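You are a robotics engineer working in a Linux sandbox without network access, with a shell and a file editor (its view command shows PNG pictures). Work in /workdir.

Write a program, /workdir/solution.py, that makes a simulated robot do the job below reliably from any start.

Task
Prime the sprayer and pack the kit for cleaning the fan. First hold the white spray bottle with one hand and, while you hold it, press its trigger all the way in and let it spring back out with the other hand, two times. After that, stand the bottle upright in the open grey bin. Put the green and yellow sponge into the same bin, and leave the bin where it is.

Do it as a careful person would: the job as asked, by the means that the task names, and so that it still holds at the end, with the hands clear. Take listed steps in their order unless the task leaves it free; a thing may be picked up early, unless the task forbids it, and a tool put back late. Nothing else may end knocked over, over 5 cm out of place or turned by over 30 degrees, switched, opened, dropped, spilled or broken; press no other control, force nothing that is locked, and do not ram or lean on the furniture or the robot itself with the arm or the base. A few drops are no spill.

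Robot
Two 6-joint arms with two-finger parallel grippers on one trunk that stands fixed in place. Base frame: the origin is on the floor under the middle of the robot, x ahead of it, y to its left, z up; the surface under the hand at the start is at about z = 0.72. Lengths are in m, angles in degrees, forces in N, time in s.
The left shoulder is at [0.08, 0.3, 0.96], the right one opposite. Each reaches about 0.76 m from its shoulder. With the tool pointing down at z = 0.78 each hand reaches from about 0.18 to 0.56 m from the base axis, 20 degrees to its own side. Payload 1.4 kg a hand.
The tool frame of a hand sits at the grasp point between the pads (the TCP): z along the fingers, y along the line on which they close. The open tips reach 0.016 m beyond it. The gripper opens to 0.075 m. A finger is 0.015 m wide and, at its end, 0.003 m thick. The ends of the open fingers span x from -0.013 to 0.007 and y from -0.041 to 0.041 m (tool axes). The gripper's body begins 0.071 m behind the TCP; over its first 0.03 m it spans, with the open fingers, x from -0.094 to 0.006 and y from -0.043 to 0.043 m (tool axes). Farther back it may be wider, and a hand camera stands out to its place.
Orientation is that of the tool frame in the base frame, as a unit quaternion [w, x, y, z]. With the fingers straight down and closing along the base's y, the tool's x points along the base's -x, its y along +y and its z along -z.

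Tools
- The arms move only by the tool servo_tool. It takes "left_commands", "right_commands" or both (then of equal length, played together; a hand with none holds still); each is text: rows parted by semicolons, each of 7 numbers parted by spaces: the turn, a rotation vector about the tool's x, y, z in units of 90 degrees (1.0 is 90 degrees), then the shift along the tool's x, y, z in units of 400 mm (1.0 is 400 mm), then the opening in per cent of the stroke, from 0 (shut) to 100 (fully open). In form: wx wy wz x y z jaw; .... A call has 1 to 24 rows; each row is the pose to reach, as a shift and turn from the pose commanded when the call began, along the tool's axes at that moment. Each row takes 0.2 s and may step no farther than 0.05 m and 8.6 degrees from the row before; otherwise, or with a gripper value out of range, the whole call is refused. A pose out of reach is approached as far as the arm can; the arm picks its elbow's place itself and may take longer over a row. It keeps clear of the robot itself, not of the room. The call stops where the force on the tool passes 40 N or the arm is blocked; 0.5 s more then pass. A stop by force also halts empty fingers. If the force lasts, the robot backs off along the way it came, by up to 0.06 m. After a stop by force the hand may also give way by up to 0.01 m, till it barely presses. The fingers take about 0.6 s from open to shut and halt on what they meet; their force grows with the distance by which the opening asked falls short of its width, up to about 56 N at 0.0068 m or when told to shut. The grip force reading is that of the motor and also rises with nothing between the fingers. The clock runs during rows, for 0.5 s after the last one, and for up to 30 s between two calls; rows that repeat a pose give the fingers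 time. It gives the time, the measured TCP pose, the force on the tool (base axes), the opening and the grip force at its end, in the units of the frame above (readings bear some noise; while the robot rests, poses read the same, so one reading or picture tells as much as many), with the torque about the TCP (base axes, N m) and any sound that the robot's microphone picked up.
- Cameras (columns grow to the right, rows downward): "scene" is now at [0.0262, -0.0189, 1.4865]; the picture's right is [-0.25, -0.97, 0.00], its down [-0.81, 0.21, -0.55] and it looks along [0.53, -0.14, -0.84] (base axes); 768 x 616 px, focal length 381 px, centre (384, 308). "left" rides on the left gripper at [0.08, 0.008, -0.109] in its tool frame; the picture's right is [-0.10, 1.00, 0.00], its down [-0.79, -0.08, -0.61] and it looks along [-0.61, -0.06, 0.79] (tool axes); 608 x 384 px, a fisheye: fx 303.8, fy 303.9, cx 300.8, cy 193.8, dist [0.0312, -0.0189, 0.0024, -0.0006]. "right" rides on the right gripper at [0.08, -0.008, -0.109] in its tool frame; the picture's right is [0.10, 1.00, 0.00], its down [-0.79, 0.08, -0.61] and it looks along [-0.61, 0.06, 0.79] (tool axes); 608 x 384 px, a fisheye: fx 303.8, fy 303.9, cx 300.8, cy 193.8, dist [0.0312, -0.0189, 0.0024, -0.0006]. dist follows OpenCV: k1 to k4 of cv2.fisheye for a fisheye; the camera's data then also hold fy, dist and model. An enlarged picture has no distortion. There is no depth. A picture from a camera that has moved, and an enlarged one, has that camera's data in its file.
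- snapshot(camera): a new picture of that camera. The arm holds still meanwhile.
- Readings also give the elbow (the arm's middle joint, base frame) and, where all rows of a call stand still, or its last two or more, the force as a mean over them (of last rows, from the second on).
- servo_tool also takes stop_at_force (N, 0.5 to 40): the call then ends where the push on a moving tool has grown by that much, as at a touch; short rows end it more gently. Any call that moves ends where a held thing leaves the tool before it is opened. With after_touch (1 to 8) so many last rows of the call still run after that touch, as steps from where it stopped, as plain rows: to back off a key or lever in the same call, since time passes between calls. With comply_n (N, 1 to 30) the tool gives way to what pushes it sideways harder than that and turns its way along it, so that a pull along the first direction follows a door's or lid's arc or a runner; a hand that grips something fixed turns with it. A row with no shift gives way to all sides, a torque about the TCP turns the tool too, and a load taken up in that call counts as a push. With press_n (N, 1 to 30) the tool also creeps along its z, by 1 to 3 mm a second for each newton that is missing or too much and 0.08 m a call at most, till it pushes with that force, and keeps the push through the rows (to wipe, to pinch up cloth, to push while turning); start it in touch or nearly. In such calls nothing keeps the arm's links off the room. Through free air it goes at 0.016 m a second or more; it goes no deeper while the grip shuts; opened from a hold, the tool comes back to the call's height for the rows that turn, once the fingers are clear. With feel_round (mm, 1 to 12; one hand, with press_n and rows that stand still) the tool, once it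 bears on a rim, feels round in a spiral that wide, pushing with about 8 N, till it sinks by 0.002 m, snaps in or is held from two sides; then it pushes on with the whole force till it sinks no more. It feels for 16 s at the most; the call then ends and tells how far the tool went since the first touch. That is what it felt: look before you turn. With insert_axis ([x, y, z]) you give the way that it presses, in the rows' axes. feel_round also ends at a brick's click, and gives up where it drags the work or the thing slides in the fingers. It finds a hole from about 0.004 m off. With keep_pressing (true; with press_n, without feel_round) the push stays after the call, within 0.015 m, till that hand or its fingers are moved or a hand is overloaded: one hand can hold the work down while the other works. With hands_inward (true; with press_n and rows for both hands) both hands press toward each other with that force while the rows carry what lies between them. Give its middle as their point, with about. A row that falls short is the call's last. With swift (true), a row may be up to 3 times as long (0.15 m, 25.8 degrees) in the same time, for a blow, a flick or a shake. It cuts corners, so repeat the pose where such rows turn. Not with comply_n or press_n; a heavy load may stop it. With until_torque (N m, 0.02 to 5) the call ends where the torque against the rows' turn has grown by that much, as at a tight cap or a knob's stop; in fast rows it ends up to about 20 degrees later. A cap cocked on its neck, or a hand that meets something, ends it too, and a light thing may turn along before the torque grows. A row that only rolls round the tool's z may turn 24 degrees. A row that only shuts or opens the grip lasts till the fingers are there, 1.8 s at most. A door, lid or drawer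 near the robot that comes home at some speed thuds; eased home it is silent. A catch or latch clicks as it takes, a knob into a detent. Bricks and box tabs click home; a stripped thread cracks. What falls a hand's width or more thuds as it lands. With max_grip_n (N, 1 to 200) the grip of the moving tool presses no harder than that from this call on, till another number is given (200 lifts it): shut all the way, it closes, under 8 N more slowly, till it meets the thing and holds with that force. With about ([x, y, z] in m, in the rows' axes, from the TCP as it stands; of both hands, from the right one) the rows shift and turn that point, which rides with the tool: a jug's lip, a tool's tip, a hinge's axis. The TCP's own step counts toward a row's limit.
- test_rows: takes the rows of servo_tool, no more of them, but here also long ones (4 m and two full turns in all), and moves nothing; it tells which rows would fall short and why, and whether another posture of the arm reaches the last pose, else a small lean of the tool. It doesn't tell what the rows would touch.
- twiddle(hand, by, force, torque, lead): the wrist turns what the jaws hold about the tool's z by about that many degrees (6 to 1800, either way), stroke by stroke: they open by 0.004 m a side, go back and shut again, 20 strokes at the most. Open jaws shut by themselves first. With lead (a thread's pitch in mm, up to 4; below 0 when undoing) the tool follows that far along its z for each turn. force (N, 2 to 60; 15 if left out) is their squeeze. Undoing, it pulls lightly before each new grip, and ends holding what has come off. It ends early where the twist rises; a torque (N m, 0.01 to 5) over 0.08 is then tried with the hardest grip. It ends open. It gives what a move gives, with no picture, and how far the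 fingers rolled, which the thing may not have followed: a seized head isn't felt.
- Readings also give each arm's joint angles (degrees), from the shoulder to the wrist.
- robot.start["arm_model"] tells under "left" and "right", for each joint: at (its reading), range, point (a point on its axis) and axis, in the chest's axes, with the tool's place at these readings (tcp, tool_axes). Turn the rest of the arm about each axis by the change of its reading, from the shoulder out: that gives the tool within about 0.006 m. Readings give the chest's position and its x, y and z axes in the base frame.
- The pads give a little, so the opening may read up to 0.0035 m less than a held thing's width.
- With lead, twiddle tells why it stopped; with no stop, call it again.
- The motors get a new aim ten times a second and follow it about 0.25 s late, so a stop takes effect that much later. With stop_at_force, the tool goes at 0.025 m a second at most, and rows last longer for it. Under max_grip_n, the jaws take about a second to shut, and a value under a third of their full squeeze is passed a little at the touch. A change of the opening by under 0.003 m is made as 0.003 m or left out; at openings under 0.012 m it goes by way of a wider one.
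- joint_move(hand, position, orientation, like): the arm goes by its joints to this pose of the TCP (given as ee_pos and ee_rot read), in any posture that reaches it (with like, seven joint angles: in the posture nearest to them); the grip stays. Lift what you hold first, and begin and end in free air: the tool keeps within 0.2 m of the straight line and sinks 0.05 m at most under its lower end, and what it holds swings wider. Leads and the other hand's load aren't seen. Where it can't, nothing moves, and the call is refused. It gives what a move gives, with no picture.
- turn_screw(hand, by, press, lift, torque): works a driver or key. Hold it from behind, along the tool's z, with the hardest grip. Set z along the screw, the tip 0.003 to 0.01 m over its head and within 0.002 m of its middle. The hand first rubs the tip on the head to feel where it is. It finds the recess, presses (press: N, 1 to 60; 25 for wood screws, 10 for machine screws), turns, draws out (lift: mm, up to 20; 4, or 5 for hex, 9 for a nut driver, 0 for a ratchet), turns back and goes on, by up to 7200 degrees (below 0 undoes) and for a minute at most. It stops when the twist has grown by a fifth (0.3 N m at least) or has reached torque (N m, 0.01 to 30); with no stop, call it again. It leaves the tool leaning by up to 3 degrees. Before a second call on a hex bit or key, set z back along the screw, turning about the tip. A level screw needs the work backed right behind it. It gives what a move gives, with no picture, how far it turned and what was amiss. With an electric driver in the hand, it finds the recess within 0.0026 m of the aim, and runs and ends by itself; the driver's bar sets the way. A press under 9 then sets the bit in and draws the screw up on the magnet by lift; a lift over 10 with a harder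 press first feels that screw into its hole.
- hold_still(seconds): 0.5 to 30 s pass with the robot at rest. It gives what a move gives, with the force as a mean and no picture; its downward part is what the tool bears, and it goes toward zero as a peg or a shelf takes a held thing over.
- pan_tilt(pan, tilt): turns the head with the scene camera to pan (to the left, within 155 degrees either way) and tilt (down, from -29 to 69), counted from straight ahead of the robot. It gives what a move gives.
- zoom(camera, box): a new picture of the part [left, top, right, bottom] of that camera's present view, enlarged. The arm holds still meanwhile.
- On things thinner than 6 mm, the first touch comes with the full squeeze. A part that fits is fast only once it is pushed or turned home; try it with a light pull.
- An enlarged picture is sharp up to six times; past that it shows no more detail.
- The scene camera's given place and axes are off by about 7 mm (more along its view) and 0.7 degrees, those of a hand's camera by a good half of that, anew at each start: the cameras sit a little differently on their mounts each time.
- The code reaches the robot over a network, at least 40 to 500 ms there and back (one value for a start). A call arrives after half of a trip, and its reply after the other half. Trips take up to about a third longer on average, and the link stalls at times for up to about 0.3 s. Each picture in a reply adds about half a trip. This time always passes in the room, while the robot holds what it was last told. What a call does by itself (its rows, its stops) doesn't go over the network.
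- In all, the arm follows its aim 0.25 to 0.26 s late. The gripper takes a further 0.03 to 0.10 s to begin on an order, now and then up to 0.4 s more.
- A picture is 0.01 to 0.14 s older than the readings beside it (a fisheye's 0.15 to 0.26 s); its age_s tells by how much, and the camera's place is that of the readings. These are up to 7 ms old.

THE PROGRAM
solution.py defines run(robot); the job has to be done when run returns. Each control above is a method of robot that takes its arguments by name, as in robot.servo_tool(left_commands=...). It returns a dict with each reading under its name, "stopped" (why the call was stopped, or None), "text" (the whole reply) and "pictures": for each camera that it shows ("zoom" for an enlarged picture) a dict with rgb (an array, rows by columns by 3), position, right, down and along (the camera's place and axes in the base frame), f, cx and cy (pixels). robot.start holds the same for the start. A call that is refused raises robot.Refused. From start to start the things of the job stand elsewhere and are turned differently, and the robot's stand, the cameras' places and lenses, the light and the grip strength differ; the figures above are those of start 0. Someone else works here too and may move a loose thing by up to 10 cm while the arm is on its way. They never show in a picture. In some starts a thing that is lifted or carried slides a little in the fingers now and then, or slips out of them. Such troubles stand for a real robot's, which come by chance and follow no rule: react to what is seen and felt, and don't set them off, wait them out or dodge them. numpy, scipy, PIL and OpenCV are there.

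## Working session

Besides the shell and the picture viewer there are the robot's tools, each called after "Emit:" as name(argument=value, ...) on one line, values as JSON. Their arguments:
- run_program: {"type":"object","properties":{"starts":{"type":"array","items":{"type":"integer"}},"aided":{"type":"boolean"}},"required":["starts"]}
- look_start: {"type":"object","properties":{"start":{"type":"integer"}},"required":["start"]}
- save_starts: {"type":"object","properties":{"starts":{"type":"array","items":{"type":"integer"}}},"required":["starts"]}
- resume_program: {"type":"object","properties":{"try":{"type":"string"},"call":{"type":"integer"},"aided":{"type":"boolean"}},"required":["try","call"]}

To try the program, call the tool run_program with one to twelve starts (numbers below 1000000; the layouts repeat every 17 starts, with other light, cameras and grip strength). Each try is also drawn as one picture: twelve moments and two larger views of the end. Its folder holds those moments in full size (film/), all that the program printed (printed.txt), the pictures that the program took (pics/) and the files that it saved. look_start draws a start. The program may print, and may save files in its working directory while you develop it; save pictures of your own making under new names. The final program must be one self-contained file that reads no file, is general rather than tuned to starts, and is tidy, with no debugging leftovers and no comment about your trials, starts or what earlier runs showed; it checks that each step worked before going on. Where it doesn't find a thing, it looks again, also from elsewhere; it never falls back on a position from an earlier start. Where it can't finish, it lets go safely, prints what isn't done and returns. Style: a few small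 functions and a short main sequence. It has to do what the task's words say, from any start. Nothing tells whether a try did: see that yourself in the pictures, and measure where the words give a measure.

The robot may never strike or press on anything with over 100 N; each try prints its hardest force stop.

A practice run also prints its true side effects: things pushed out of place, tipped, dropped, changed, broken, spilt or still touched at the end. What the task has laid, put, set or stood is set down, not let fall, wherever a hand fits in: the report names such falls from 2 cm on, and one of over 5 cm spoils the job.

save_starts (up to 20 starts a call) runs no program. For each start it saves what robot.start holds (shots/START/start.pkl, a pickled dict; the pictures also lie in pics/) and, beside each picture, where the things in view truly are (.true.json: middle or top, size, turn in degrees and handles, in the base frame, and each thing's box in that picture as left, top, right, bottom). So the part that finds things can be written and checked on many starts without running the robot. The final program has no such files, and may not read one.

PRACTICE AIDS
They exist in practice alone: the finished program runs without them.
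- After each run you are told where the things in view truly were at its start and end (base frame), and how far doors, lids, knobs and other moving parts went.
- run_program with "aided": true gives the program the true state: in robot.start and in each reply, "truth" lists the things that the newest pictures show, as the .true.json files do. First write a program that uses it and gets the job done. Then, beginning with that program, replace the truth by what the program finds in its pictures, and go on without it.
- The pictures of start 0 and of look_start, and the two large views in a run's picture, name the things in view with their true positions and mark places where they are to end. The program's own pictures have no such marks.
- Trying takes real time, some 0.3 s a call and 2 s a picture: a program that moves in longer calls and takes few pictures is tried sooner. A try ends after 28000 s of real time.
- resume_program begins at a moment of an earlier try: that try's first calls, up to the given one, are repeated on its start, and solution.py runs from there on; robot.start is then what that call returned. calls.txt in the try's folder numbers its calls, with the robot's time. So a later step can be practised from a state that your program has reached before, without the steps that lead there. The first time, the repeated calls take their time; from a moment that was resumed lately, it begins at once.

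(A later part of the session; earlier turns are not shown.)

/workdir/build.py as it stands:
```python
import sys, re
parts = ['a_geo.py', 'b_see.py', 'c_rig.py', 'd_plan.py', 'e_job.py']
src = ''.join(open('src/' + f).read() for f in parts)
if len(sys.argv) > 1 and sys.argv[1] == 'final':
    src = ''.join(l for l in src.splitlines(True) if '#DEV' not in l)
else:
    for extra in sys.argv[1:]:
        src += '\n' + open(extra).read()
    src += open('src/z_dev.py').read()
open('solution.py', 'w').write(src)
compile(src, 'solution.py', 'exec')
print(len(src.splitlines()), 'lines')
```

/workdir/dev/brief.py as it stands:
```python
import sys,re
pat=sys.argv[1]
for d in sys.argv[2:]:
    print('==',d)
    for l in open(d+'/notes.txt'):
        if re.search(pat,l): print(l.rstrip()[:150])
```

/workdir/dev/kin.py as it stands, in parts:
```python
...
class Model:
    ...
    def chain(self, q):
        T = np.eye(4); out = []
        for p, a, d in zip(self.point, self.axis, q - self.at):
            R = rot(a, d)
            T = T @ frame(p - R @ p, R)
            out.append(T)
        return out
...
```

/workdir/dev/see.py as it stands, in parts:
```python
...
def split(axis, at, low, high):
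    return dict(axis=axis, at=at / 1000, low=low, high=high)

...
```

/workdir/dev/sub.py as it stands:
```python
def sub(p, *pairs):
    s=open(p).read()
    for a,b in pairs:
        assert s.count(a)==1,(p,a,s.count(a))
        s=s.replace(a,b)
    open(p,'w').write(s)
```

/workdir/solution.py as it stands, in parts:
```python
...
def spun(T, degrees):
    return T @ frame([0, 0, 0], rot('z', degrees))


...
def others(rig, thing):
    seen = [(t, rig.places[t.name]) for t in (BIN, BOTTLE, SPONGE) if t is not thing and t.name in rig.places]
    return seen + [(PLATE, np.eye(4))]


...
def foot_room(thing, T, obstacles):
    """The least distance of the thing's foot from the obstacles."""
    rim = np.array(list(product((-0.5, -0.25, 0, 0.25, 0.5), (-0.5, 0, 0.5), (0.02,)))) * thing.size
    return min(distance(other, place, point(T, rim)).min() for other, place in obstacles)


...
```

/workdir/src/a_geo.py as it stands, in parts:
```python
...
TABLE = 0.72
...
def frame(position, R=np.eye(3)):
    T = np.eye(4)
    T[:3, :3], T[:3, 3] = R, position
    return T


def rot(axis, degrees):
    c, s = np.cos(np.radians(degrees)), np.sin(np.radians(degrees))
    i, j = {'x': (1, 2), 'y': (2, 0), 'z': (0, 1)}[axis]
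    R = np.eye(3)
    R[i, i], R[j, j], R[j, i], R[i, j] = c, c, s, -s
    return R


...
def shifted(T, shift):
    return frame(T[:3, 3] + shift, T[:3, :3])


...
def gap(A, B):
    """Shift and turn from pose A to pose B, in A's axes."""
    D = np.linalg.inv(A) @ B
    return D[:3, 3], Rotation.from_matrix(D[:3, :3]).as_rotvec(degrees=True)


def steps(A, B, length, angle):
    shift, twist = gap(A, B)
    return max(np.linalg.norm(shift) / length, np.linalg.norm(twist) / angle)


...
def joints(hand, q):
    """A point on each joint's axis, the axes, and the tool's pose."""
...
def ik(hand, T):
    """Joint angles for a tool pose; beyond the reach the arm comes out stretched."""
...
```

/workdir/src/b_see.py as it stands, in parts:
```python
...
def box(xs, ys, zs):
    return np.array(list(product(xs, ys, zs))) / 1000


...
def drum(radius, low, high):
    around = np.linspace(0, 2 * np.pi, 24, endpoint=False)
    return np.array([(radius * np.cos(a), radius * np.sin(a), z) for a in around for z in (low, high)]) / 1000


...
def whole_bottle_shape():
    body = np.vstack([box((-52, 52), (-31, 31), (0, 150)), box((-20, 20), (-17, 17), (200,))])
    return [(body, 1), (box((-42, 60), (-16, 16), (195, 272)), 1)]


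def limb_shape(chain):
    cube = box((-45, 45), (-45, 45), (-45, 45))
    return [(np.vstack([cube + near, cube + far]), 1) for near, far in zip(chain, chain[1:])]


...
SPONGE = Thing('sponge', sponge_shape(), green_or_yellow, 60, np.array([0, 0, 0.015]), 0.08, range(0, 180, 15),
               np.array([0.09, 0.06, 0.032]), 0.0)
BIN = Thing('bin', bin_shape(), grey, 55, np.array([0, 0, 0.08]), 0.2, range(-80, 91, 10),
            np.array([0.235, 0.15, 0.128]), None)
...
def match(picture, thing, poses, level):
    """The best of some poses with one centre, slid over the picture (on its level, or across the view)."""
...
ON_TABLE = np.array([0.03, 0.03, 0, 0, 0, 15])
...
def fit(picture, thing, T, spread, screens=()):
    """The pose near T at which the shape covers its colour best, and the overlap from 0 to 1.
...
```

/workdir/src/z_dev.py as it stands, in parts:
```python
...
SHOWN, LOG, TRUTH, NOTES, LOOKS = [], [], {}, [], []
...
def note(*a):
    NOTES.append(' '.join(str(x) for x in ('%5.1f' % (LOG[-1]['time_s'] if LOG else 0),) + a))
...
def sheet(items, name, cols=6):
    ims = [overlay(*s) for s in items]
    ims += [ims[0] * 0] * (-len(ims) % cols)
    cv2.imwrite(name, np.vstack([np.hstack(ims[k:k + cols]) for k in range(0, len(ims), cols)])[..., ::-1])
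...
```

```bash
cd /workdir && cat src/z_dev.py; grep -n 'DEV' src/[a-e]_*.py | cut -c1-200; python dev/brief.py 'check bin' runs/031_* runs/032_* | grep -v '==' ; ls runs/032_start35 runs/032_start35/pics | head -120 | tr '\n' ' '; grep -n '12[4-9]\.' runs/032_start35/calls.txt
```

```text
import pickle, time
np.set_printoptions(precision=3, suppress=True, linewidth=170)
SHOWN, LOG, TRUTH, NOTES, LOOKS = [], [], {}, [], []
NAMES = {'bottle': 'spray bottle', 'bin': 'parts bin', 'sponge': 'sponge'}
def note(*a):
    NOTES.append(' '.join(str(x) for x in ('%5.1f' % (LOG[-1]['time_s'] if LOG else 0),) + a))
def record(rig, hand):
    LOG.append(dict({k: v for k, v in rig.state.items() if k not in ('pictures',)}, hand=hand, aim=rig.aim[hand], goal=rig.goal[hand], load=rig.load[hand], trim=rig.trim[hand]))
def truth(rig, reply):
    TRUTH.clear(); TRUTH.update({t['name']: t for t in reply.get('truth', [])})
def true_pose(thing, truth=TRUTH):
    t = truth.get(NAMES.get(thing.name))
    if not t: return None
    if thing is BOTTLE:
        R = rot('z', t['yaw'] + 180)
        return frame(np.array(t['centre']) - R @ [0.0055, 0, 0.135], R)
    if thing is BIN: return frame(np.r_[t['centre'][:2], .72], rot('z', t['yaw'] + 90))
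    c = np.array(t['corners'])[:, :2]
    e = max([c[1] - c[0], c[2] - c[1]], key=np.linalg.norm)
    return frame(np.array(t['centre']) - [0, 0, 0.016], rot('z', np.degrees(np.arctan2(e[1], e[0]))))
def versus(thing, T):
    t = true_pose(thing)
    if t is None: return ''
    e = wrap(yaw(T) - yaw(t))
    if thing is SPONGE: e = (e + 90) % 180 - 90
    return 'vs truth %s %.0f' % (((point(T, thing.centre) - point(t, thing.centre)) * 1000).round(), e)
def show(rig, hand, tag):
    g, p = rig.goal[hand], rig.pose(hand)
    note(tag, hand, p[:3, 3], 'err', ((p - g)[:3, 3] * 1000).round(0), 'lead %.0f' % (1000 * np.linalg.norm((rig.aim[hand] - p)[:3, 3])), 'w', rig.state[hand + '_width'], rig.state[hand + '_grasp_force'])
def tell(rig, hand, thing):
    if 'truth' not in rig.robot.start: return
    rig.picture(hand)
    if NAMES[thing.name] not in TRUTH: rig.picture('scene')
    t = TRUTH.get(NAMES[thing.name])
    if t: note('      truth', thing.name, t['centre'], t.get('foot_top_z', t.get('top_z')), 'tilt', t.get('tilt'), 'yaw %.0f' % yaw(true_pose(thing)), 'trig', TRUTH.get('spray bottle trigger', {}).get('now'))
def overlay(view, drawn, seen, score):
    im = cv2.resize(np.clip(255 * (view.rgb / 255) ** 0.7, 0, 255).astype(np.uint8), (240, 240), interpolation=cv2.INTER_CUBIC)
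    for m, c in ((seen, (255, 255, 0)), (drawn, (255, 0, 0))):
        m = (cv2.resize(m, (240, 240)) > 0.55).astype(np.uint8)
        im[(m - cv2.erode(m, np.ones((3, 3)))) > 0] = c
    cv2.putText(im, '%.2f' % score, (2, 14), 0, 0.5, (255, 255, 255), 1)
    return im
def sheet(items, name, cols=6):
    ims = [overlay(*s) for s in items]
    ims += [ims[0] * 0] * (-len(ims) % cols)
    cv2.imwrite(name, np.vstack([np.hstack(ims[k:k + cols]) for k in range(0, len(ims), cols)])[..., ::-1])
_run = run
def run(robot):
    try:
        _run(robot)
    finally:
        open('notes.txt', 'w').write('\n'.join(NOTES) + '\n')
        pickle.dump(LOG, open('log.pkl', 'wb'))
        pickle.dump(LOOKS, open('looks.pkl', 'wb'))
        if SHOWN: sheet(SHOWN, 'fits.png')
src/b_see.py:219:    SHOWN.append((view, drawn, seen, overlap))  #DEV
src/c_rig.py:58:            record(self, hand)  #DEV
src/c_rig.py:61:                note('STOP', hand, why)  #DEV
src/c_rig.py:93:                    note('RESYNC', hand, gap(self.aim[hand], self.pose(hand)))  #DEV
src/c_rig.py:105:        truth(self, reply)  #DEV
src/c_rig.py:113:            SHOWN.pop()  #DEV
src/c_rig.py:116:                note('mount', hand, (gap(T, seen)[0] * 1000).round(1), '%.2f' % overlap)  #DEV
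src/c_rig.py:145:        note('locate', thing.name, T[:2, 3], '%.0f' % yaw(T), '%.2f' % overlap, versus(thing, T))  #DEV
src/c_rig.py:171:    note('check bin', (1000 * gap(T, seen)[0]).round(), gap(T, seen)[1].round(), '%.2f' % overlap)  #DEV
src/c_rig.py:181:    note('sight', hand, thing.name, (moved * 1000).round(), gap(T, seen)[1].round(1), '%.2f' % overlap, versus(thing, seen))  #DEV
src/c_rig.py:182:    LOOKS.append((hand, thing.name, picture, T, seen, dict(TRUTH), rig.pose(hand), -rig.mount[hand][1]))  #DEV
src/c_rig.py:194:        if angle != pull: SHOWN.pop()  #DEV
src/c_rig.py:195:        else: at = (1000 * point(np.linalg.inv(S), rig.pose('left')[:3, 3])).round()  #DEV
src/c_rig.py:196:    note('trigger', pull, np.array(list(overlaps.values())).round(2), at)  #DEV
src/c_rig.py:197:    LOOKS.append(('left', 'trigger', picture, T, pull, dict(TRUTH), rig.pose('left'), -rig.mount['left'][1]))  #DEV
src/e_job.py:17:    show(rig, hand, 'close')  #DEV
src/e_job.py:40:    show(rig, hand, 'shut'); tell(rig, hand, thing)  #DEV
src/e_job.py:53:    show(rig, hand, 'carried'); tell(rig, hand, thing)  #DEV
src/e_job.py:71:    show(rig, hand, 'down'); tell(rig, hand, rig.held[hand][0])  #DEV
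src/e_job.py:81:    show(rig, hand, 'eased'); tell(rig, hand, SPONGE)  #DEV
src/e_job.py:83:    show(rig, hand, 'opened'); tell(rig, hand, SPONGE)  #DEV
src/e_job.py:85:    show(rig, hand, 'risen'); tell(rig, hand, SPONGE)  #DEV
src/e_job.py:87:    if holds(rig, hand, SPONGE): note('CLINGS', rig.width(hand))  #DEV
src/e_job.py:99:    show(rig, hand, 'open'); tell(rig, hand, thing)  #DEV
src/e_job.py:133:    note('relay', thing.name, hand, 'pitch %.0f' % np.degrees(np.arcsin(-grip[2, 2])), 'twist', twist, spot[:2, 3], '%.0f' % yaw(spot))  #DEV
src/e_job.py:148:        finally:  #DEV
src/e_job.py:149:            show(rig, 'left', 'pinch'); show(rig, 'right', 'holder'); tell(rig, 'left', BOTTLE)  #DEV
src/e_job.py:155:    show(rig, 'left', 'unpinch'); tell(rig, 'left', BOTTLE)  #DEV
src/e_job.py:167:    note('prime at', T[:3, 3], '%.0f' % yaw(T), ik('left', T @ pinch_grip(T)).round())  #DEV
src/e_job.py:201:    note('final grip', thing.name, '%.3f' % cost, 'pitch %.0f' % np.degrees(np.arcsin(-grip[2, 2])))  #DEV
src/e_job.py:250:            note('TROUBLE', why)  #DEV
188.2 check bin [1. 0. 0.] [0. 0. 1.] 0.86
111.0 check bin [1. 5. 0.] [0. 0. 3.] 0.74
113.0 check bin [1. 0. 0.] [0. 0. 1.] 0.84
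163.7 check bin [-1. -1.  0.] [0. 0. 1.] 0.82
121.7 check bin [ 0. -3.  0.] [0. 0. 2.] 0.79
135.3 check bin [ 0. -1. -0.] [0. 0. 1.] 0.84
145.5 check bin [-1.  1.  0.] [0. 0. 1.] 0.83
130.9 check bin [-3.  5.  0.] [0. 0. 6.] 0.34
115.1 check bin [-0. -4.  0.] [0. 0. 2.] 0.82
117.2 check bin [ 0. -3.  0.] [ 0.  0. -1.] 0.82
127.4 check bin [0. 0. 0.] [0. 0. 0.] 0.00
117.2 check bin [ 1. -0.  0.] [0. 0. 1.] 0.83
157.3 check bin [5. 9. 0.] [ 0.  0. -2.] 0.51
122.1 check bin [ 0. -8.  0.] [0. 0. 2.] 0.79
100.8 check bin [ 1. -0.  0.] [0. 0. 0.] 0.85
runs/032_start35: calls.txt film film.png fits.png log.pkl looks.pkl notes.txt pics printed.txt solution.py  runs/032_start35/pics: 000_left.json 000_left.png 000_right.json 000_right.png 000_scene.json 000_scene.png 003_left.json 003_left.png 006_right.json 006_right.png 008_scene.json 008_scene.png 009_zoom.json 009_zoom.png 010_zoom.json 010_zoom.png 011_zoom.json 011_zoom.png 014_left.json 014_left.png 016_left.json 016_left.png 022_left.json 022_left.png 027_left.json 027_left.png 029_left.json 029_left.png 032_left.json 032_left.png 036_scene.json 036_scene.png 037_zoom.json 037_zoom.png 038_zoom.json 038_zoom.png 039_zoom.json 039_zoom.png 042_right.json 042_right.png 044_right.json 044_right.png 054_right.json 054_right.png 058_right.json 058_right.png 062_left.json 062_left.png 064_left.json 064_left.png 073_left.json 073_left.png 076_left.json 076_left.png 077_left.json 077_left.png 079_left.json 079_left.png 080_left.json 080_left.png 083_left.json 083_left.png 085_left.json 085_left.png 086_left.json 086_left.png 088_left.json 088_left.png 089_left.json 089_left.png 093_scene.json 093_scene.png 094_zoom.json 094_zoom.png 096_right.json 096_right.png 098_right.json 098_right.png 105_scene.json 105_scene.png 106_zoom.json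 106_zoom.png 107_zoom.json 107_zoom.png 108_zoom.json 108_zoom.png 110_right.json 110_right.png 113_right.json 113_right.png 118_right.json 118_right.png 125_scene.json 125_scene.png 126_zoom.json 126_zoom.png 127_zoom.json 127_zoom.png 128_zoom.json 128_zoom.png 130_right.json 130_right.png 132_right.json 132_right.png 139_right.json 139_right.png 145_scene.json 73:73 124.8 s servo_tool
74:74 127.4 s servo_tool
75:75 127.7 s snapshot
76:76 128.0 s zoom
```

View /workdir/runs/032_start35/pics/093_scene.png

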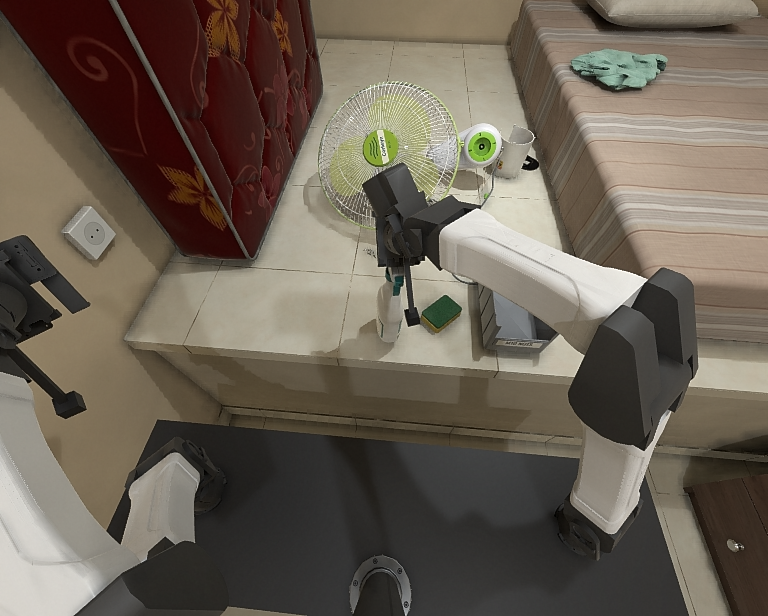

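```bash
cd /workdir && cat dev/lib.py; cat runs/032_start35/pics/094_zoom.json | head -c 600; sed -n 120,175p src/c_rig.py
```

```text
import sys; sys.path.insert(0,'dev')
_src=''.join(open('src/'+f).read() for f in ('a_geo.py','b_see.py','c_rig.py','d_plan.py','e_job.py'))+open('src/z_dev.py').read()
exec(_src)
{"position": [0.0295, 0.0065, 1.4877], "right": [0.0856, -0.9963, 0.0], "down": [-0.8259, -0.071, -0.5593], "along": [0.5572, 0.0479, -0.829], "f": 1006.3, "cx": -11.1, "cy": 342.6, "age_s": 0.09}        centre = point(T, thing.centre)
        u, v = project(picture, centre)
        half = max(52, 1.3 * thing.radius * picture['f'] / np.dot(centre - picture['position'], picture['along']))
        rows, columns = picture['rgb'].shape[:2]
        u, v = np.clip(u, half, columns - half), np.clip(v, half, rows - half)
        cut = np.clip([u - half, v - half, u + half, v + half], 0, [columns, rows, columns, rows])
        return self.robot.zoom(camera='scene', box=[int(edge) for edge in cut])['pictures']['zoom']


HEAD_VIEWS = [(5, 56), (-22, 52), (30, 52), (5, 42)]


def screens_of_bin(rig):
    """What may hide a part of the bin from the head's camera: the right arm, the bottle and the sponge."""
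    points, _, tool = joints('right', ik('right', rig.pose('right')))
    outlines = {'bottle': whole_bottle_shape(), 'sponge': SPONGE.shape}
    things = [(outlines[name], T) for name, T in rig.places.items() if name in outlines]
    return [(limb_shape([*points[1:5], tool[:3, 3]]), np.eye(4)), *things]


def locate(rig, picture, thing):
    """Note the thing's place if it shows in the picture of the head's camera."""
    screens = screens_of_bin(rig) if thing is BIN else []
    for guess in search(picture, thing):
        T, overlap = fit(rig.close_up(picture, thing, guess), thing, guess, ON_TABLE, screens)
        note('locate', thing.name, T[:2, 3], '%.0f' % yaw(T), '%.2f' % overlap, versus(thing, T))  #DEV
        half_hidden = rig.bench is not None and distance(BIN, rig.bench, point(T, thing.centre)) == 0
        if overlap > (0.5 if half_hidden or thing is BOTTLE else 0.65):
            rig.places[thing.name] = T
            return


def survey(rig, *needed):
    """Find the things afresh, turning the head till the bin and the needed ones have shown."""
    rig.places = {}
    for view in HEAD_VIEWS:
        rig.look_ahead(*view)
        picture = rig.picture('scene')
        for thing in (BOTTLE, SPONGE, BIN):
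            if thing.name not in rig.places:
                locate(rig, picture, thing)
        missing = [thing.name for thing in (BIN, *needed) if thing.name not in rig.places]
        if not missing:
            rig.bench = rig.places['bin'] if rig.bench is None else rig.bench
            return
    raise Trouble(f'the {missing[0]} is not to be seen standing on the table')


def check_bin(rig):
    T = rig.places['bin']
    seen, overlap = fit(rig.close_up(rig.picture('scene'), BIN, T), BIN, T, ON_TABLE, screens_of_bin(rig))
    note('check bin', (1000 * gap(T, seen)[0]).round(), gap(T, seen)[1].round(), '%.2f' % overlap)  #DEV
    if overlap < 0.5 or steps(T, seen, 0.025, 10) > 1:
        raise Trouble('the bin is not where it was')
```

```bash
cd /workdir && cat > dev/t24.py <<'EOF'
exec(open('dev/lib.py').read())
import glob, json, re, os
from PIL import Image
def load(p):
    d = json.load(open(p + '.json')); d['rgb'] = np.array(Image.open(p + '.png').convert('RGB')); return d
cases = []
for run_ in sorted(glob.glob('runs/03[12]_*')):
    lines = open(run_ + '/notes.txt').read().splitlines()
    ks = [k for k, l in enumerate(lines) if 'check bin' in l]
    if not ks: continue
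    k = ks[0]; t = float(lines[k].split()[0])
    places = {}
    for l in lines[:k]:
        m = re.match(r'\s*[\d.]+ locate (\w+) \[\s*(\S+)\s+(\S+)\s*\] (\S+)', l)
        if m: places[m[1]] = frame([float(m[2]), float(m[3]), TABLE], rot('z', float(m[4])))
        m = re.match(r'\s*[\d.]+ prime at \[\s*(\S+)\s+(\S+)\s+(\S+)\s*\] (\S+)', l)
        if m: places['bottle'] = frame([float(m[1]), float(m[2]), TABLE], rot('z', float(m[4])))
    log = pickle.load(open(run_ + '/log.pkl', 'rb'))
    st = min(log, key=lambda s: abs(s['time_s'] - t))
    names = sorted(os.path.basename(p)[:-4] for p in glob.glob(run_ + '/pics/*.png'))
    kinds = [n.split('_')[1] for n in names]
    js = [j for j in range(4, len(names) - 2) if kinds[j] == 'scene' and kinds[j + 1] == 'zoom' and kinds[j + 2] != 'zoom' and kinds[j-1] == 'left']
    cases.append((run_, places, st, load(run_ + '/pics/' + names[js[0] + 1])))
def ball(r):
    return r / 1000 * np.array([v / np.linalg.norm(v) for v in np.array(list(product((-1, 0, 1), repeat=3))) if v.any()])
def limb(chain, r):
    return [(np.vstack([ball(r) + near, ball(r) + far]), 1) for near, far in zip(chain, chain[1:])]
class R: pass
SHOWN.clear()
for run_, places, st, pic in cases:
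    w, x, y, z = st['right_ee_rot']
    pose = frame(st['right_ee_pos'], Rotation.from_quat([x, y, z, w]).as_matrix())
    points, _, tool = joints('right', ik('right', pose))
    outlines = {'bottle': whole_bottle_shape(), 'sponge': SPONGE.shape}
    things = [(outlines[name], T) for name, T in places.items() if name in outlines]
    out = []
    for r in (45, 50, 55):
        sc = [(limb([*points[1:5], tool[:3, 3]], r), np.eye(4)), *things]
        T = places['bin']
        seen, ov = fit(pic, BIN, T, ON_TABLE, sc)
        view, drawn, _, _ = SHOWN[-1]
        share = (drawn * view.valid).sum() / drawn.sum()
        if r != 50: SHOWN.pop()
        else: SHOWN[-1] = (view, drawn * view.valid, SHOWN[-1][2], ov)
        moved = []
        for d in ([0.05, 0, 0], [-0.05, 0, 0], [0, 0.05, 0], [0, -0.05, 0]) if r == 50 else []:
            T2 = shifted(T, d); s2, o2 = fit(pic, BIN, T2, ON_TABLE, sc); SHOWN.pop()
            moved.append('X' if o2 < 0.5 or steps(T2, s2, 0.025, 10) > 1 else '.')
        out.append('%s %3.0f ov %.2f vis %.2f %s' % ((1000 * gap(T, seen)[0][:2]).round(), gap(T, seen)[1][2], ov, share, ''.join(moved)))
    print(run_[5:], ' | '.join(out))
sheet(SHOWN, 'tmp/bincheck.png', 5)
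EOF
python dev/t24.py
```

```text
031_start19 [0. 1.]   0 ov 0.86 vis 1.00  | [0. 1.]   0 ov 0.86 vis 1.00 XXXX | [0. 1.]   0 ov 0.86 vis 1.00 
031_start24 [1. 5.]   3 ov 0.87 vis 0.73  | [1. 7.]   4 ov 0.86 vis 0.68 XXXX | [2. 5.]   4 ov 0.85 vis 0.62 
031_start25 [0. 1.]   0 ov 0.86 vis 1.00  | [ 0. -0.]   0 ov 0.86 vis 0.99 XXXX | [0. 1.]   0 ov 0.86 vis 0.97 
032_start21 [-1.  0.]   1 ov 0.84 vis 1.00  | [-1.  0.]   1 ov 0.84 vis 1.00 XXXX | [-0. -0.]   1 ov 0.84 vis 1.00 
032_start29 [-0. -0.]   0 ov 0.83 vis 0.97  | [-1. -0.]  -0 ov 0.83 vis 0.95 XXXX | [-0. -1.]   0 ov 0.83 vis 0.91 
032_start30 [ 0. -1.]   1 ov 0.85 vis 1.00  | [ 1. -1.]   0 ov 0.85 vis 1.00 XXXX | [ 0. -1.]   1 ov 0.85 vis 1.00 
032_start31 [-1.  0.]   0 ov 0.85 vis 1.00  | [-1. -0.]   0 ov 0.85 vis 1.00 XXXX | [-1. -0.]   0 ov 0.85 vis 1.00 
032_start32 [-2.  4.]   3 ov 0.64 vis 0.18  | [-3.  2.]   1 ov 0.61 vis 0.14 XXXX | [-2.  5.]   3 ov 0.55 vis 0.10 
032_start33 [ 1. -3.]   0 ov 0.84 vis 1.00  | [ 1. -2.]   0 ov 0.84 vis 1.00 XXXX | [-0. -2.]   0 ov 0.85 vis 1.00 
032_start34 [ 2. -2.]  -0 ov 0.84 vis 0.89  | [ 3. -2.]  -0 ov 0.83 vis 0.84 XXXX | [ 3. -2.]  -0 ov 0.83 vis 0.79 
032_start35 [-4. -6.]  -3 ov 0.64 vis 0.08  | [ -8. -13.]  -7 ov 0.66 vis 0.05 XXXX | [ -8. -14.]  -6 ov 0.64 vis 0.03 
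032_start36 [ 0. -1.]   1 ov 0.83 vis 1.00  | [ 0. -1.]   1 ov 0.83 vis 1.00 XXXX | [-0. -1.]   1 ov 0.83 vis 1.00 
032_start37 [2. 4.]  -5 ov 0.70 vis 0.51  | [2. 5.]  -5 ov 0.68 vis 0.45 XXXX | [1. 4.]  -6 ov 0.65 vis 0.39 
032_start38 [ 0. -5.]   0 ov 0.81 vis 0.94  | [ 0. -6.]   0 ov 0.81 vis 0.89 XXXX | [-0. -7.]   1 ov 0.81 vis 0.84 
032_start39 [ 1. -1.]  -1 ov 0.87 vis 0.99  | [1. 0.]  -0 ov 0.86 vis 0.98 XXXX | [1. 1.]  -0 ov 0.86 vis 0.96 
```

View /workdir/tmp/bincheck.png

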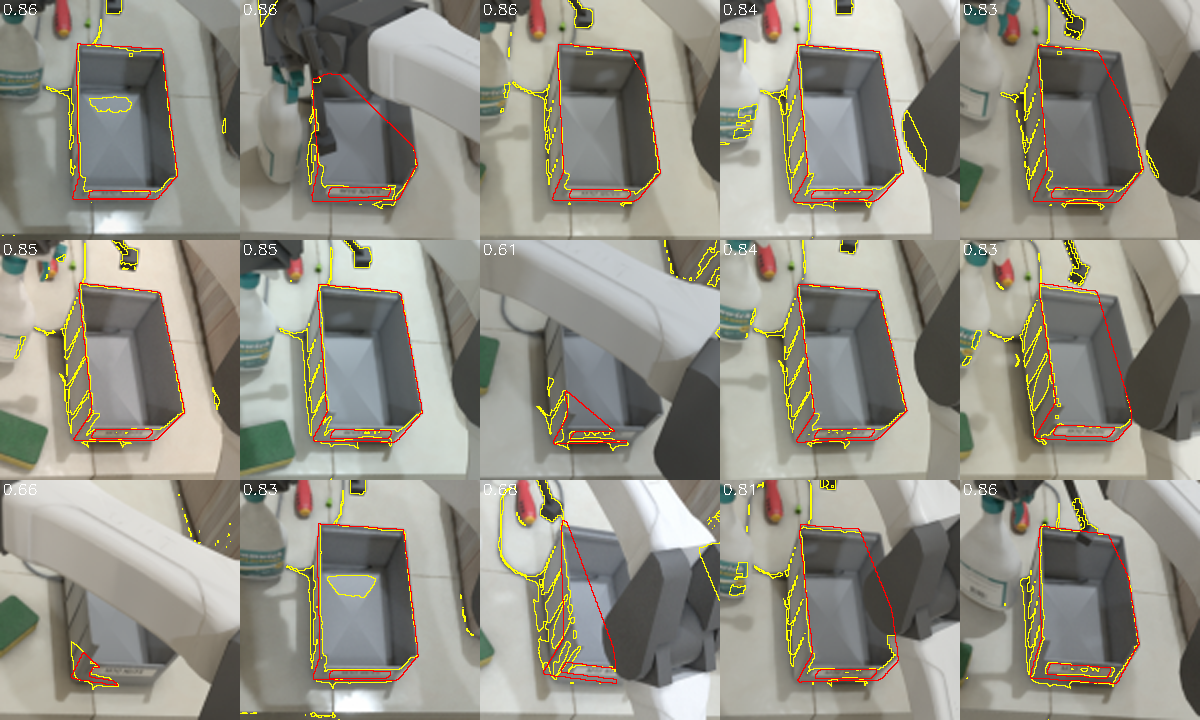

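```bash
cd /workdir && cat dev/t22.py && python - <<'EOF'
exec(open('dev/sub.py').read())
sub('src/b_see.py', ("""    cube = box((-45, 45), (-45, 45), (-45, 45))
    return [(np.vstack([cube + near, cube + far]), 1) for near, far in zip(chain, chain[1:])]
""", """    ball = np.vstack([drum(43, -15, 15), drum(25, -38, 38)])
    return [(np.vstack([ball + near, ball + far]), 1) for near, far in zip(chain, chain[1:])]
"""))
EOF
sed -i 's/sc = \[(limb(\[\*points\[1:5\], tool\[:3, 3\]\], r), np.eye(4)), \*things\]/sc = [(limb_shape([*points[1:5], tool[:3, 3]]), np.eye(4)), *things]/; s/for r in (45, 50, 55)/for r in (50,)/' dev/t24.py && python dev/t24.py
```

```text
import pickle,glob,sys,numpy as np
for d in sorted(glob.glob('/workdir/runs/0*/log.pkl')):
    if d[14:17]<sys.argv[1]: continue
    L=pickle.load(open(d,'rb')); last={}
    for l in L:
        for t in l.get('truth') or []:
            n=t['name']
            if n in ('spray bottle','sponge','parts bin'):
                c=np.array(t['centre'])
                w={'spray bottle':(0.018,0.03),'sponge':(0.025,0.066),'parts bin':(1,0)}[n]
                if n in last and np.linalg.norm((c-last[n][0])[:2])>0.015 and not last[n][2]:
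                    print(d[14:25],n,last[n][1],last[n][0],'->',l['time_s'],c)
                last[n]=[c,l['time_s'],False]
        for n,w in {'spray bottle':(0.018,0.03),'sponge':(0.025,0.066)}.items():
            if n in last and any(w[0]<l[h+'_width']<w[1] for h in ('left','right')): last[n][2]=True
031_start19 [0. 1.]   0 ov 0.86 vis 1.00 XXXX
031_start24 [2. 3.]   2 ov 0.87 vis 0.74 XXXX
031_start25 [0. 1.]   1 ov 0.86 vis 1.00 XXXX
032_start21 [-1.  0.]   1 ov 0.84 vis 1.00 XXXX
032_start29 [0. 0.]   1 ov 0.83 vis 0.97 XXXX
032_start30 [ 1. -1.]   1 ov 0.85 vis 1.00 XXXX
032_start31 [-1. -0.]   0 ov 0.85 vis 1.00 XXXX
032_start32 [-2.  4.]   3 ov 0.64 vis 0.18 XXXX
032_start33 [ 1. -2.]   0 ov 0.84 vis 1.00 XXXX
032_start34 [ 2. -2.]  -0 ov 0.84 vis 0.89 XXXX
032_start35 [-4. -7.]  -4 ov 0.65 vis 0.09 XXXX
032_start36 [ 0. -1.]   1 ov 0.83 vis 1.00 XXXX
032_start37 [1. 5.]  -5 ov 0.70 vis 0.50 XXXX
032_start38 [-0. -7.]   1 ov 0.81 vis 0.92 XXXX
032_start39 [ 1. -0.]  -1 ov 0.87 vis 0.99 XXXX
```

Emit:
save_starts(starts=[19,21,24,25,29,30,31,32,33,34,35,36,37,38,39])

```text
shots/19: start.pkl, pics/000_scene.true.json, pics/000_right.true.json, pics/000_left.true.json
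shots/21: start.pkl, pics/000_scene.true.json, pics/000_right.true.json, pics/000_left.true.json
shots/24: start.pkl, pics/000_scene.true.json, pics/000_right.true.json, pics/000_left.true.json
shots/25: start.pkl, pics/000_scene.true.json, pics/000_right.true.json, pics/000_left.true.json
shots/29: start.pkl, pics/000_scene.true.json, pics/000_right.true.json, pics/000_left.true.json
shots/30: start.pkl, pics/000_scene.true.json, pics/000_right.true.json, pics/000_left.true.json
shots/31: start.pkl, pics/000_scene.true.json, pics/000_right.true.json, pics/000_left.true.json
shots/32: start.pkl, pics/000_scene.true.json, pics/000_right.true.json, pics/000_left.true.json
shots/33: start.pkl, pics/000_scene.true.json, pics/000_right.true.json, pics/000_left.true.json
shots/34: start.pkl, pics/000_scene.true.json, pics/000_right.true.json, pics/000_left.true.json
shots/35: start.pkl, pics/000_scene.true.json, pics/000_right.true.json, pics/000_left.true.json
shots/36: start.pkl, pics/000_scene.true.json, pics/000_right.true.json, pics/000_left.true.json
shots/37: start.pkl, pics/000_scene.true.json, pics/000_right.true.json, pics/000_left.true.json
shots/38: start.pkl, pics/000_scene.true.json, pics/000_right.true.json, pics/000_left.true.json
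shots/39: start.pkl, pics/000_scene.true.json, pics/000_right.true.json, pics/000_left.true.json
```

```bash
cd /workdir && cat > dev/t25.py <<'EOF'
import json, glob, re, numpy as np, os
N = {'bottle': 'spray bottle', 'bin': 'parts bin', 'sponge': 'sponge'}
for run in sorted(glob.glob('runs/0[23]*_start*')):
    if not os.path.exists(run + '/notes.txt'): continue
    s = run.split('start')[1]
    truth = {}
    for f in glob.glob(f'shots/{s}/pics/*.true.json'):
        j = json.load(open(f))
        for t in (j if isinstance(j, list) else j.get('things', j.get('truth'))): truth[t['name']] = t
    if not truth: continue
    first = {}
    for l in open(run + '/notes.txt'):
        m = re.match(r'\s*[\d.]+ locate (\w+) \[\s*(\S+)\s+(\S+)\s*\] (\S+)', l)
        if m: first.setdefault(m[1], np.array([float(m[2]), float(m[3])]))
    print(run[5:], {k: int(1000 * np.linalg.norm(v - truth[N[k]]['centre'][:2])) for k, v in first.items() if N[k] in truth})
EOF
python dev/t25.py | tail -50
```

```text
020_start2 {'bin': 6, 'bottle': 11, 'sponge': 6}
020_start5 {'bin': 12, 'bottle': 14, 'sponge': 11}
020_start6 {'bin': 13, 'bottle': 12, 'sponge': 16}
021_start0 {'bin': 18, 'bottle': 6, 'sponge': 15}
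021_start1 {'bin': 5, 'bottle': 7, 'sponge': 5}
021_start2 {'bin': 5, 'bottle': 11, 'sponge': 6}
021_start3 {'bin': 16, 'bottle': 7, 'sponge': 12}
021_start4 {'bin': 7, 'bottle': 4, 'sponge': 8}
021_start5 {'bin': 12, 'bottle': 14, 'sponge': 12}
022_start1 {'bottle': 7, 'sponge': 5, 'bin': 4}
022_start10 {'bottle': 16, 'sponge': 13, 'bin': 12}
022_start2 {'bottle': 11, 'sponge': 6, 'bin': 5}
022_start5 {'bottle': 14, 'sponge': 12, 'bin': 11}
022_start6 {'bottle': 12, 'sponge': 15, 'bin': 13}
022_start7 {'bottle': 21, 'sponge': 10, 'bin': 7}
022_start8 {'bottle': 13, 'sponge': 6, 'bin': 5}
022_start9 {'bottle': 17, 'sponge': 12, 'bin': 11}
023_start1 {'bottle': 442, 'sponge': 5, 'bin': 4}
024_start9 {'bottle': 483, 'sponge': 56, 'bin': 10}
025_start11 {'bottle': 15, 'sponge': 8, 'bin': 5}
025_start12 {'bottle': 10, 'sponge': 14, 'bin': 15}
025_start13 {'bottle': 11, 'sponge': 4, 'bin': 5}
025_start14 {'bottle': 19, 'sponge': 12, 'bin': 12}
025_start15 {'bottle': 7, 'sponge': 17, 'bin': 16}
025_start16 {'bottle': 6, 'sponge': 4, 'bin': 2}
025_start6 {'bottle': 12, 'sponge': 15, 'bin': 14}
027_start0 {'bottle': 6, 'sponge': 15, 'bin': 16}
027_start15 {'bottle': 7, 'sponge': 17, 'bin': 16}
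027_start3 {'bottle': 7, 'sponge': 12, 'bin': 16}
027_start4 {'bottle': 4, 'sponge': 8, 'bin': 7}
028_start19 {'bottle': 16, 'sponge': 16, 'bin': 14}
028_start21 {'bottle': 6, 'sponge': 2, 'bin': 1}
028_start24 {'bottle': 10, 'sponge': 12, 'bin': 10}
028_start25 {'bottle': 5, 'sponge': 6, 'bin': 8}
031_start19 {'bottle': 17, 'sponge': 16, 'bin': 12}
031_start21 {'bottle': 6, 'sponge': 2, 'bin': 1}
031_start24 {'bottle': 10, 'sponge': 12, 'bin': 10}
031_start25 {'bottle': 6, 'sponge': 6, 'bin': 9}
032_start21 {'bottle': 6, 'sponge': 3, 'bin': 0}
032_start29 {'bottle': 20, 'sponge': 20, 'bin': 25}
032_start30 {'bottle': 6, 'sponge': 5, 'bin': 4}
032_start31 {'bottle': 9, 'sponge': 4, 'bin': 5}
032_start32 {'bottle': 11, 'sponge': 5, 'bin': 6}
032_start33 {'bottle': 7, 'sponge': 7, 'bin': 3}
032_start34 {'bottle': 10, 'sponge': 8, 'bin': 5}
032_start35 {'bottle': 10, 'sponge': 7, 'bin': 7}
032_start36 {'bottle': 6, 'sponge': 8, 'bin': 7}
032_start37 {'bottle': 16, 'sponge': 10, 'bin': 9}
032_start38 {'bottle': 3, 'sponge': 5, 'bin': 4}
032_start39 {'bottle': 19, 'sponge': 13, 'bin': 11}
```

```bash
cd /workdir && cat > dev/stale.py <<'EOF'
_advance, _FAKED = advance, set()
def advance(rig, thing):
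    if thing.name not in _FAKED:
        _FAKED.add(thing.name)
        rng = np.random.default_rng(int(rig.robot.start['pictures']['scene']['rgb'].sum()))
        rng.random(7 * len(_FAKED))
        T = rig.places[thing.name]
        for _ in range(100):
            a, d, w = rng.uniform(0, 2 * np.pi), rng.uniform(0.025, 0.1), rng.uniform(-25, 25) * rng.integers(2)
            F = spun(shifted(T, [d * np.cos(a), d * np.sin(a), 0]), w)
            if 0.31 < F[0, 3] < 0.63 and foot_room(thing, F, others(rig, thing)) > 0.02:
                rig.places[thing.name] = F
                note('FAKE', thing.name, 'really lies', ((T - F)[:2, 3] * 1000).round(), 'off, turned %.0f' % -w)
                break
    return _advance(rig, thing)
EOF
cp solution.py tmp/final_033.py; python build.py dev/stale.py
```

```text
1135 lines
```

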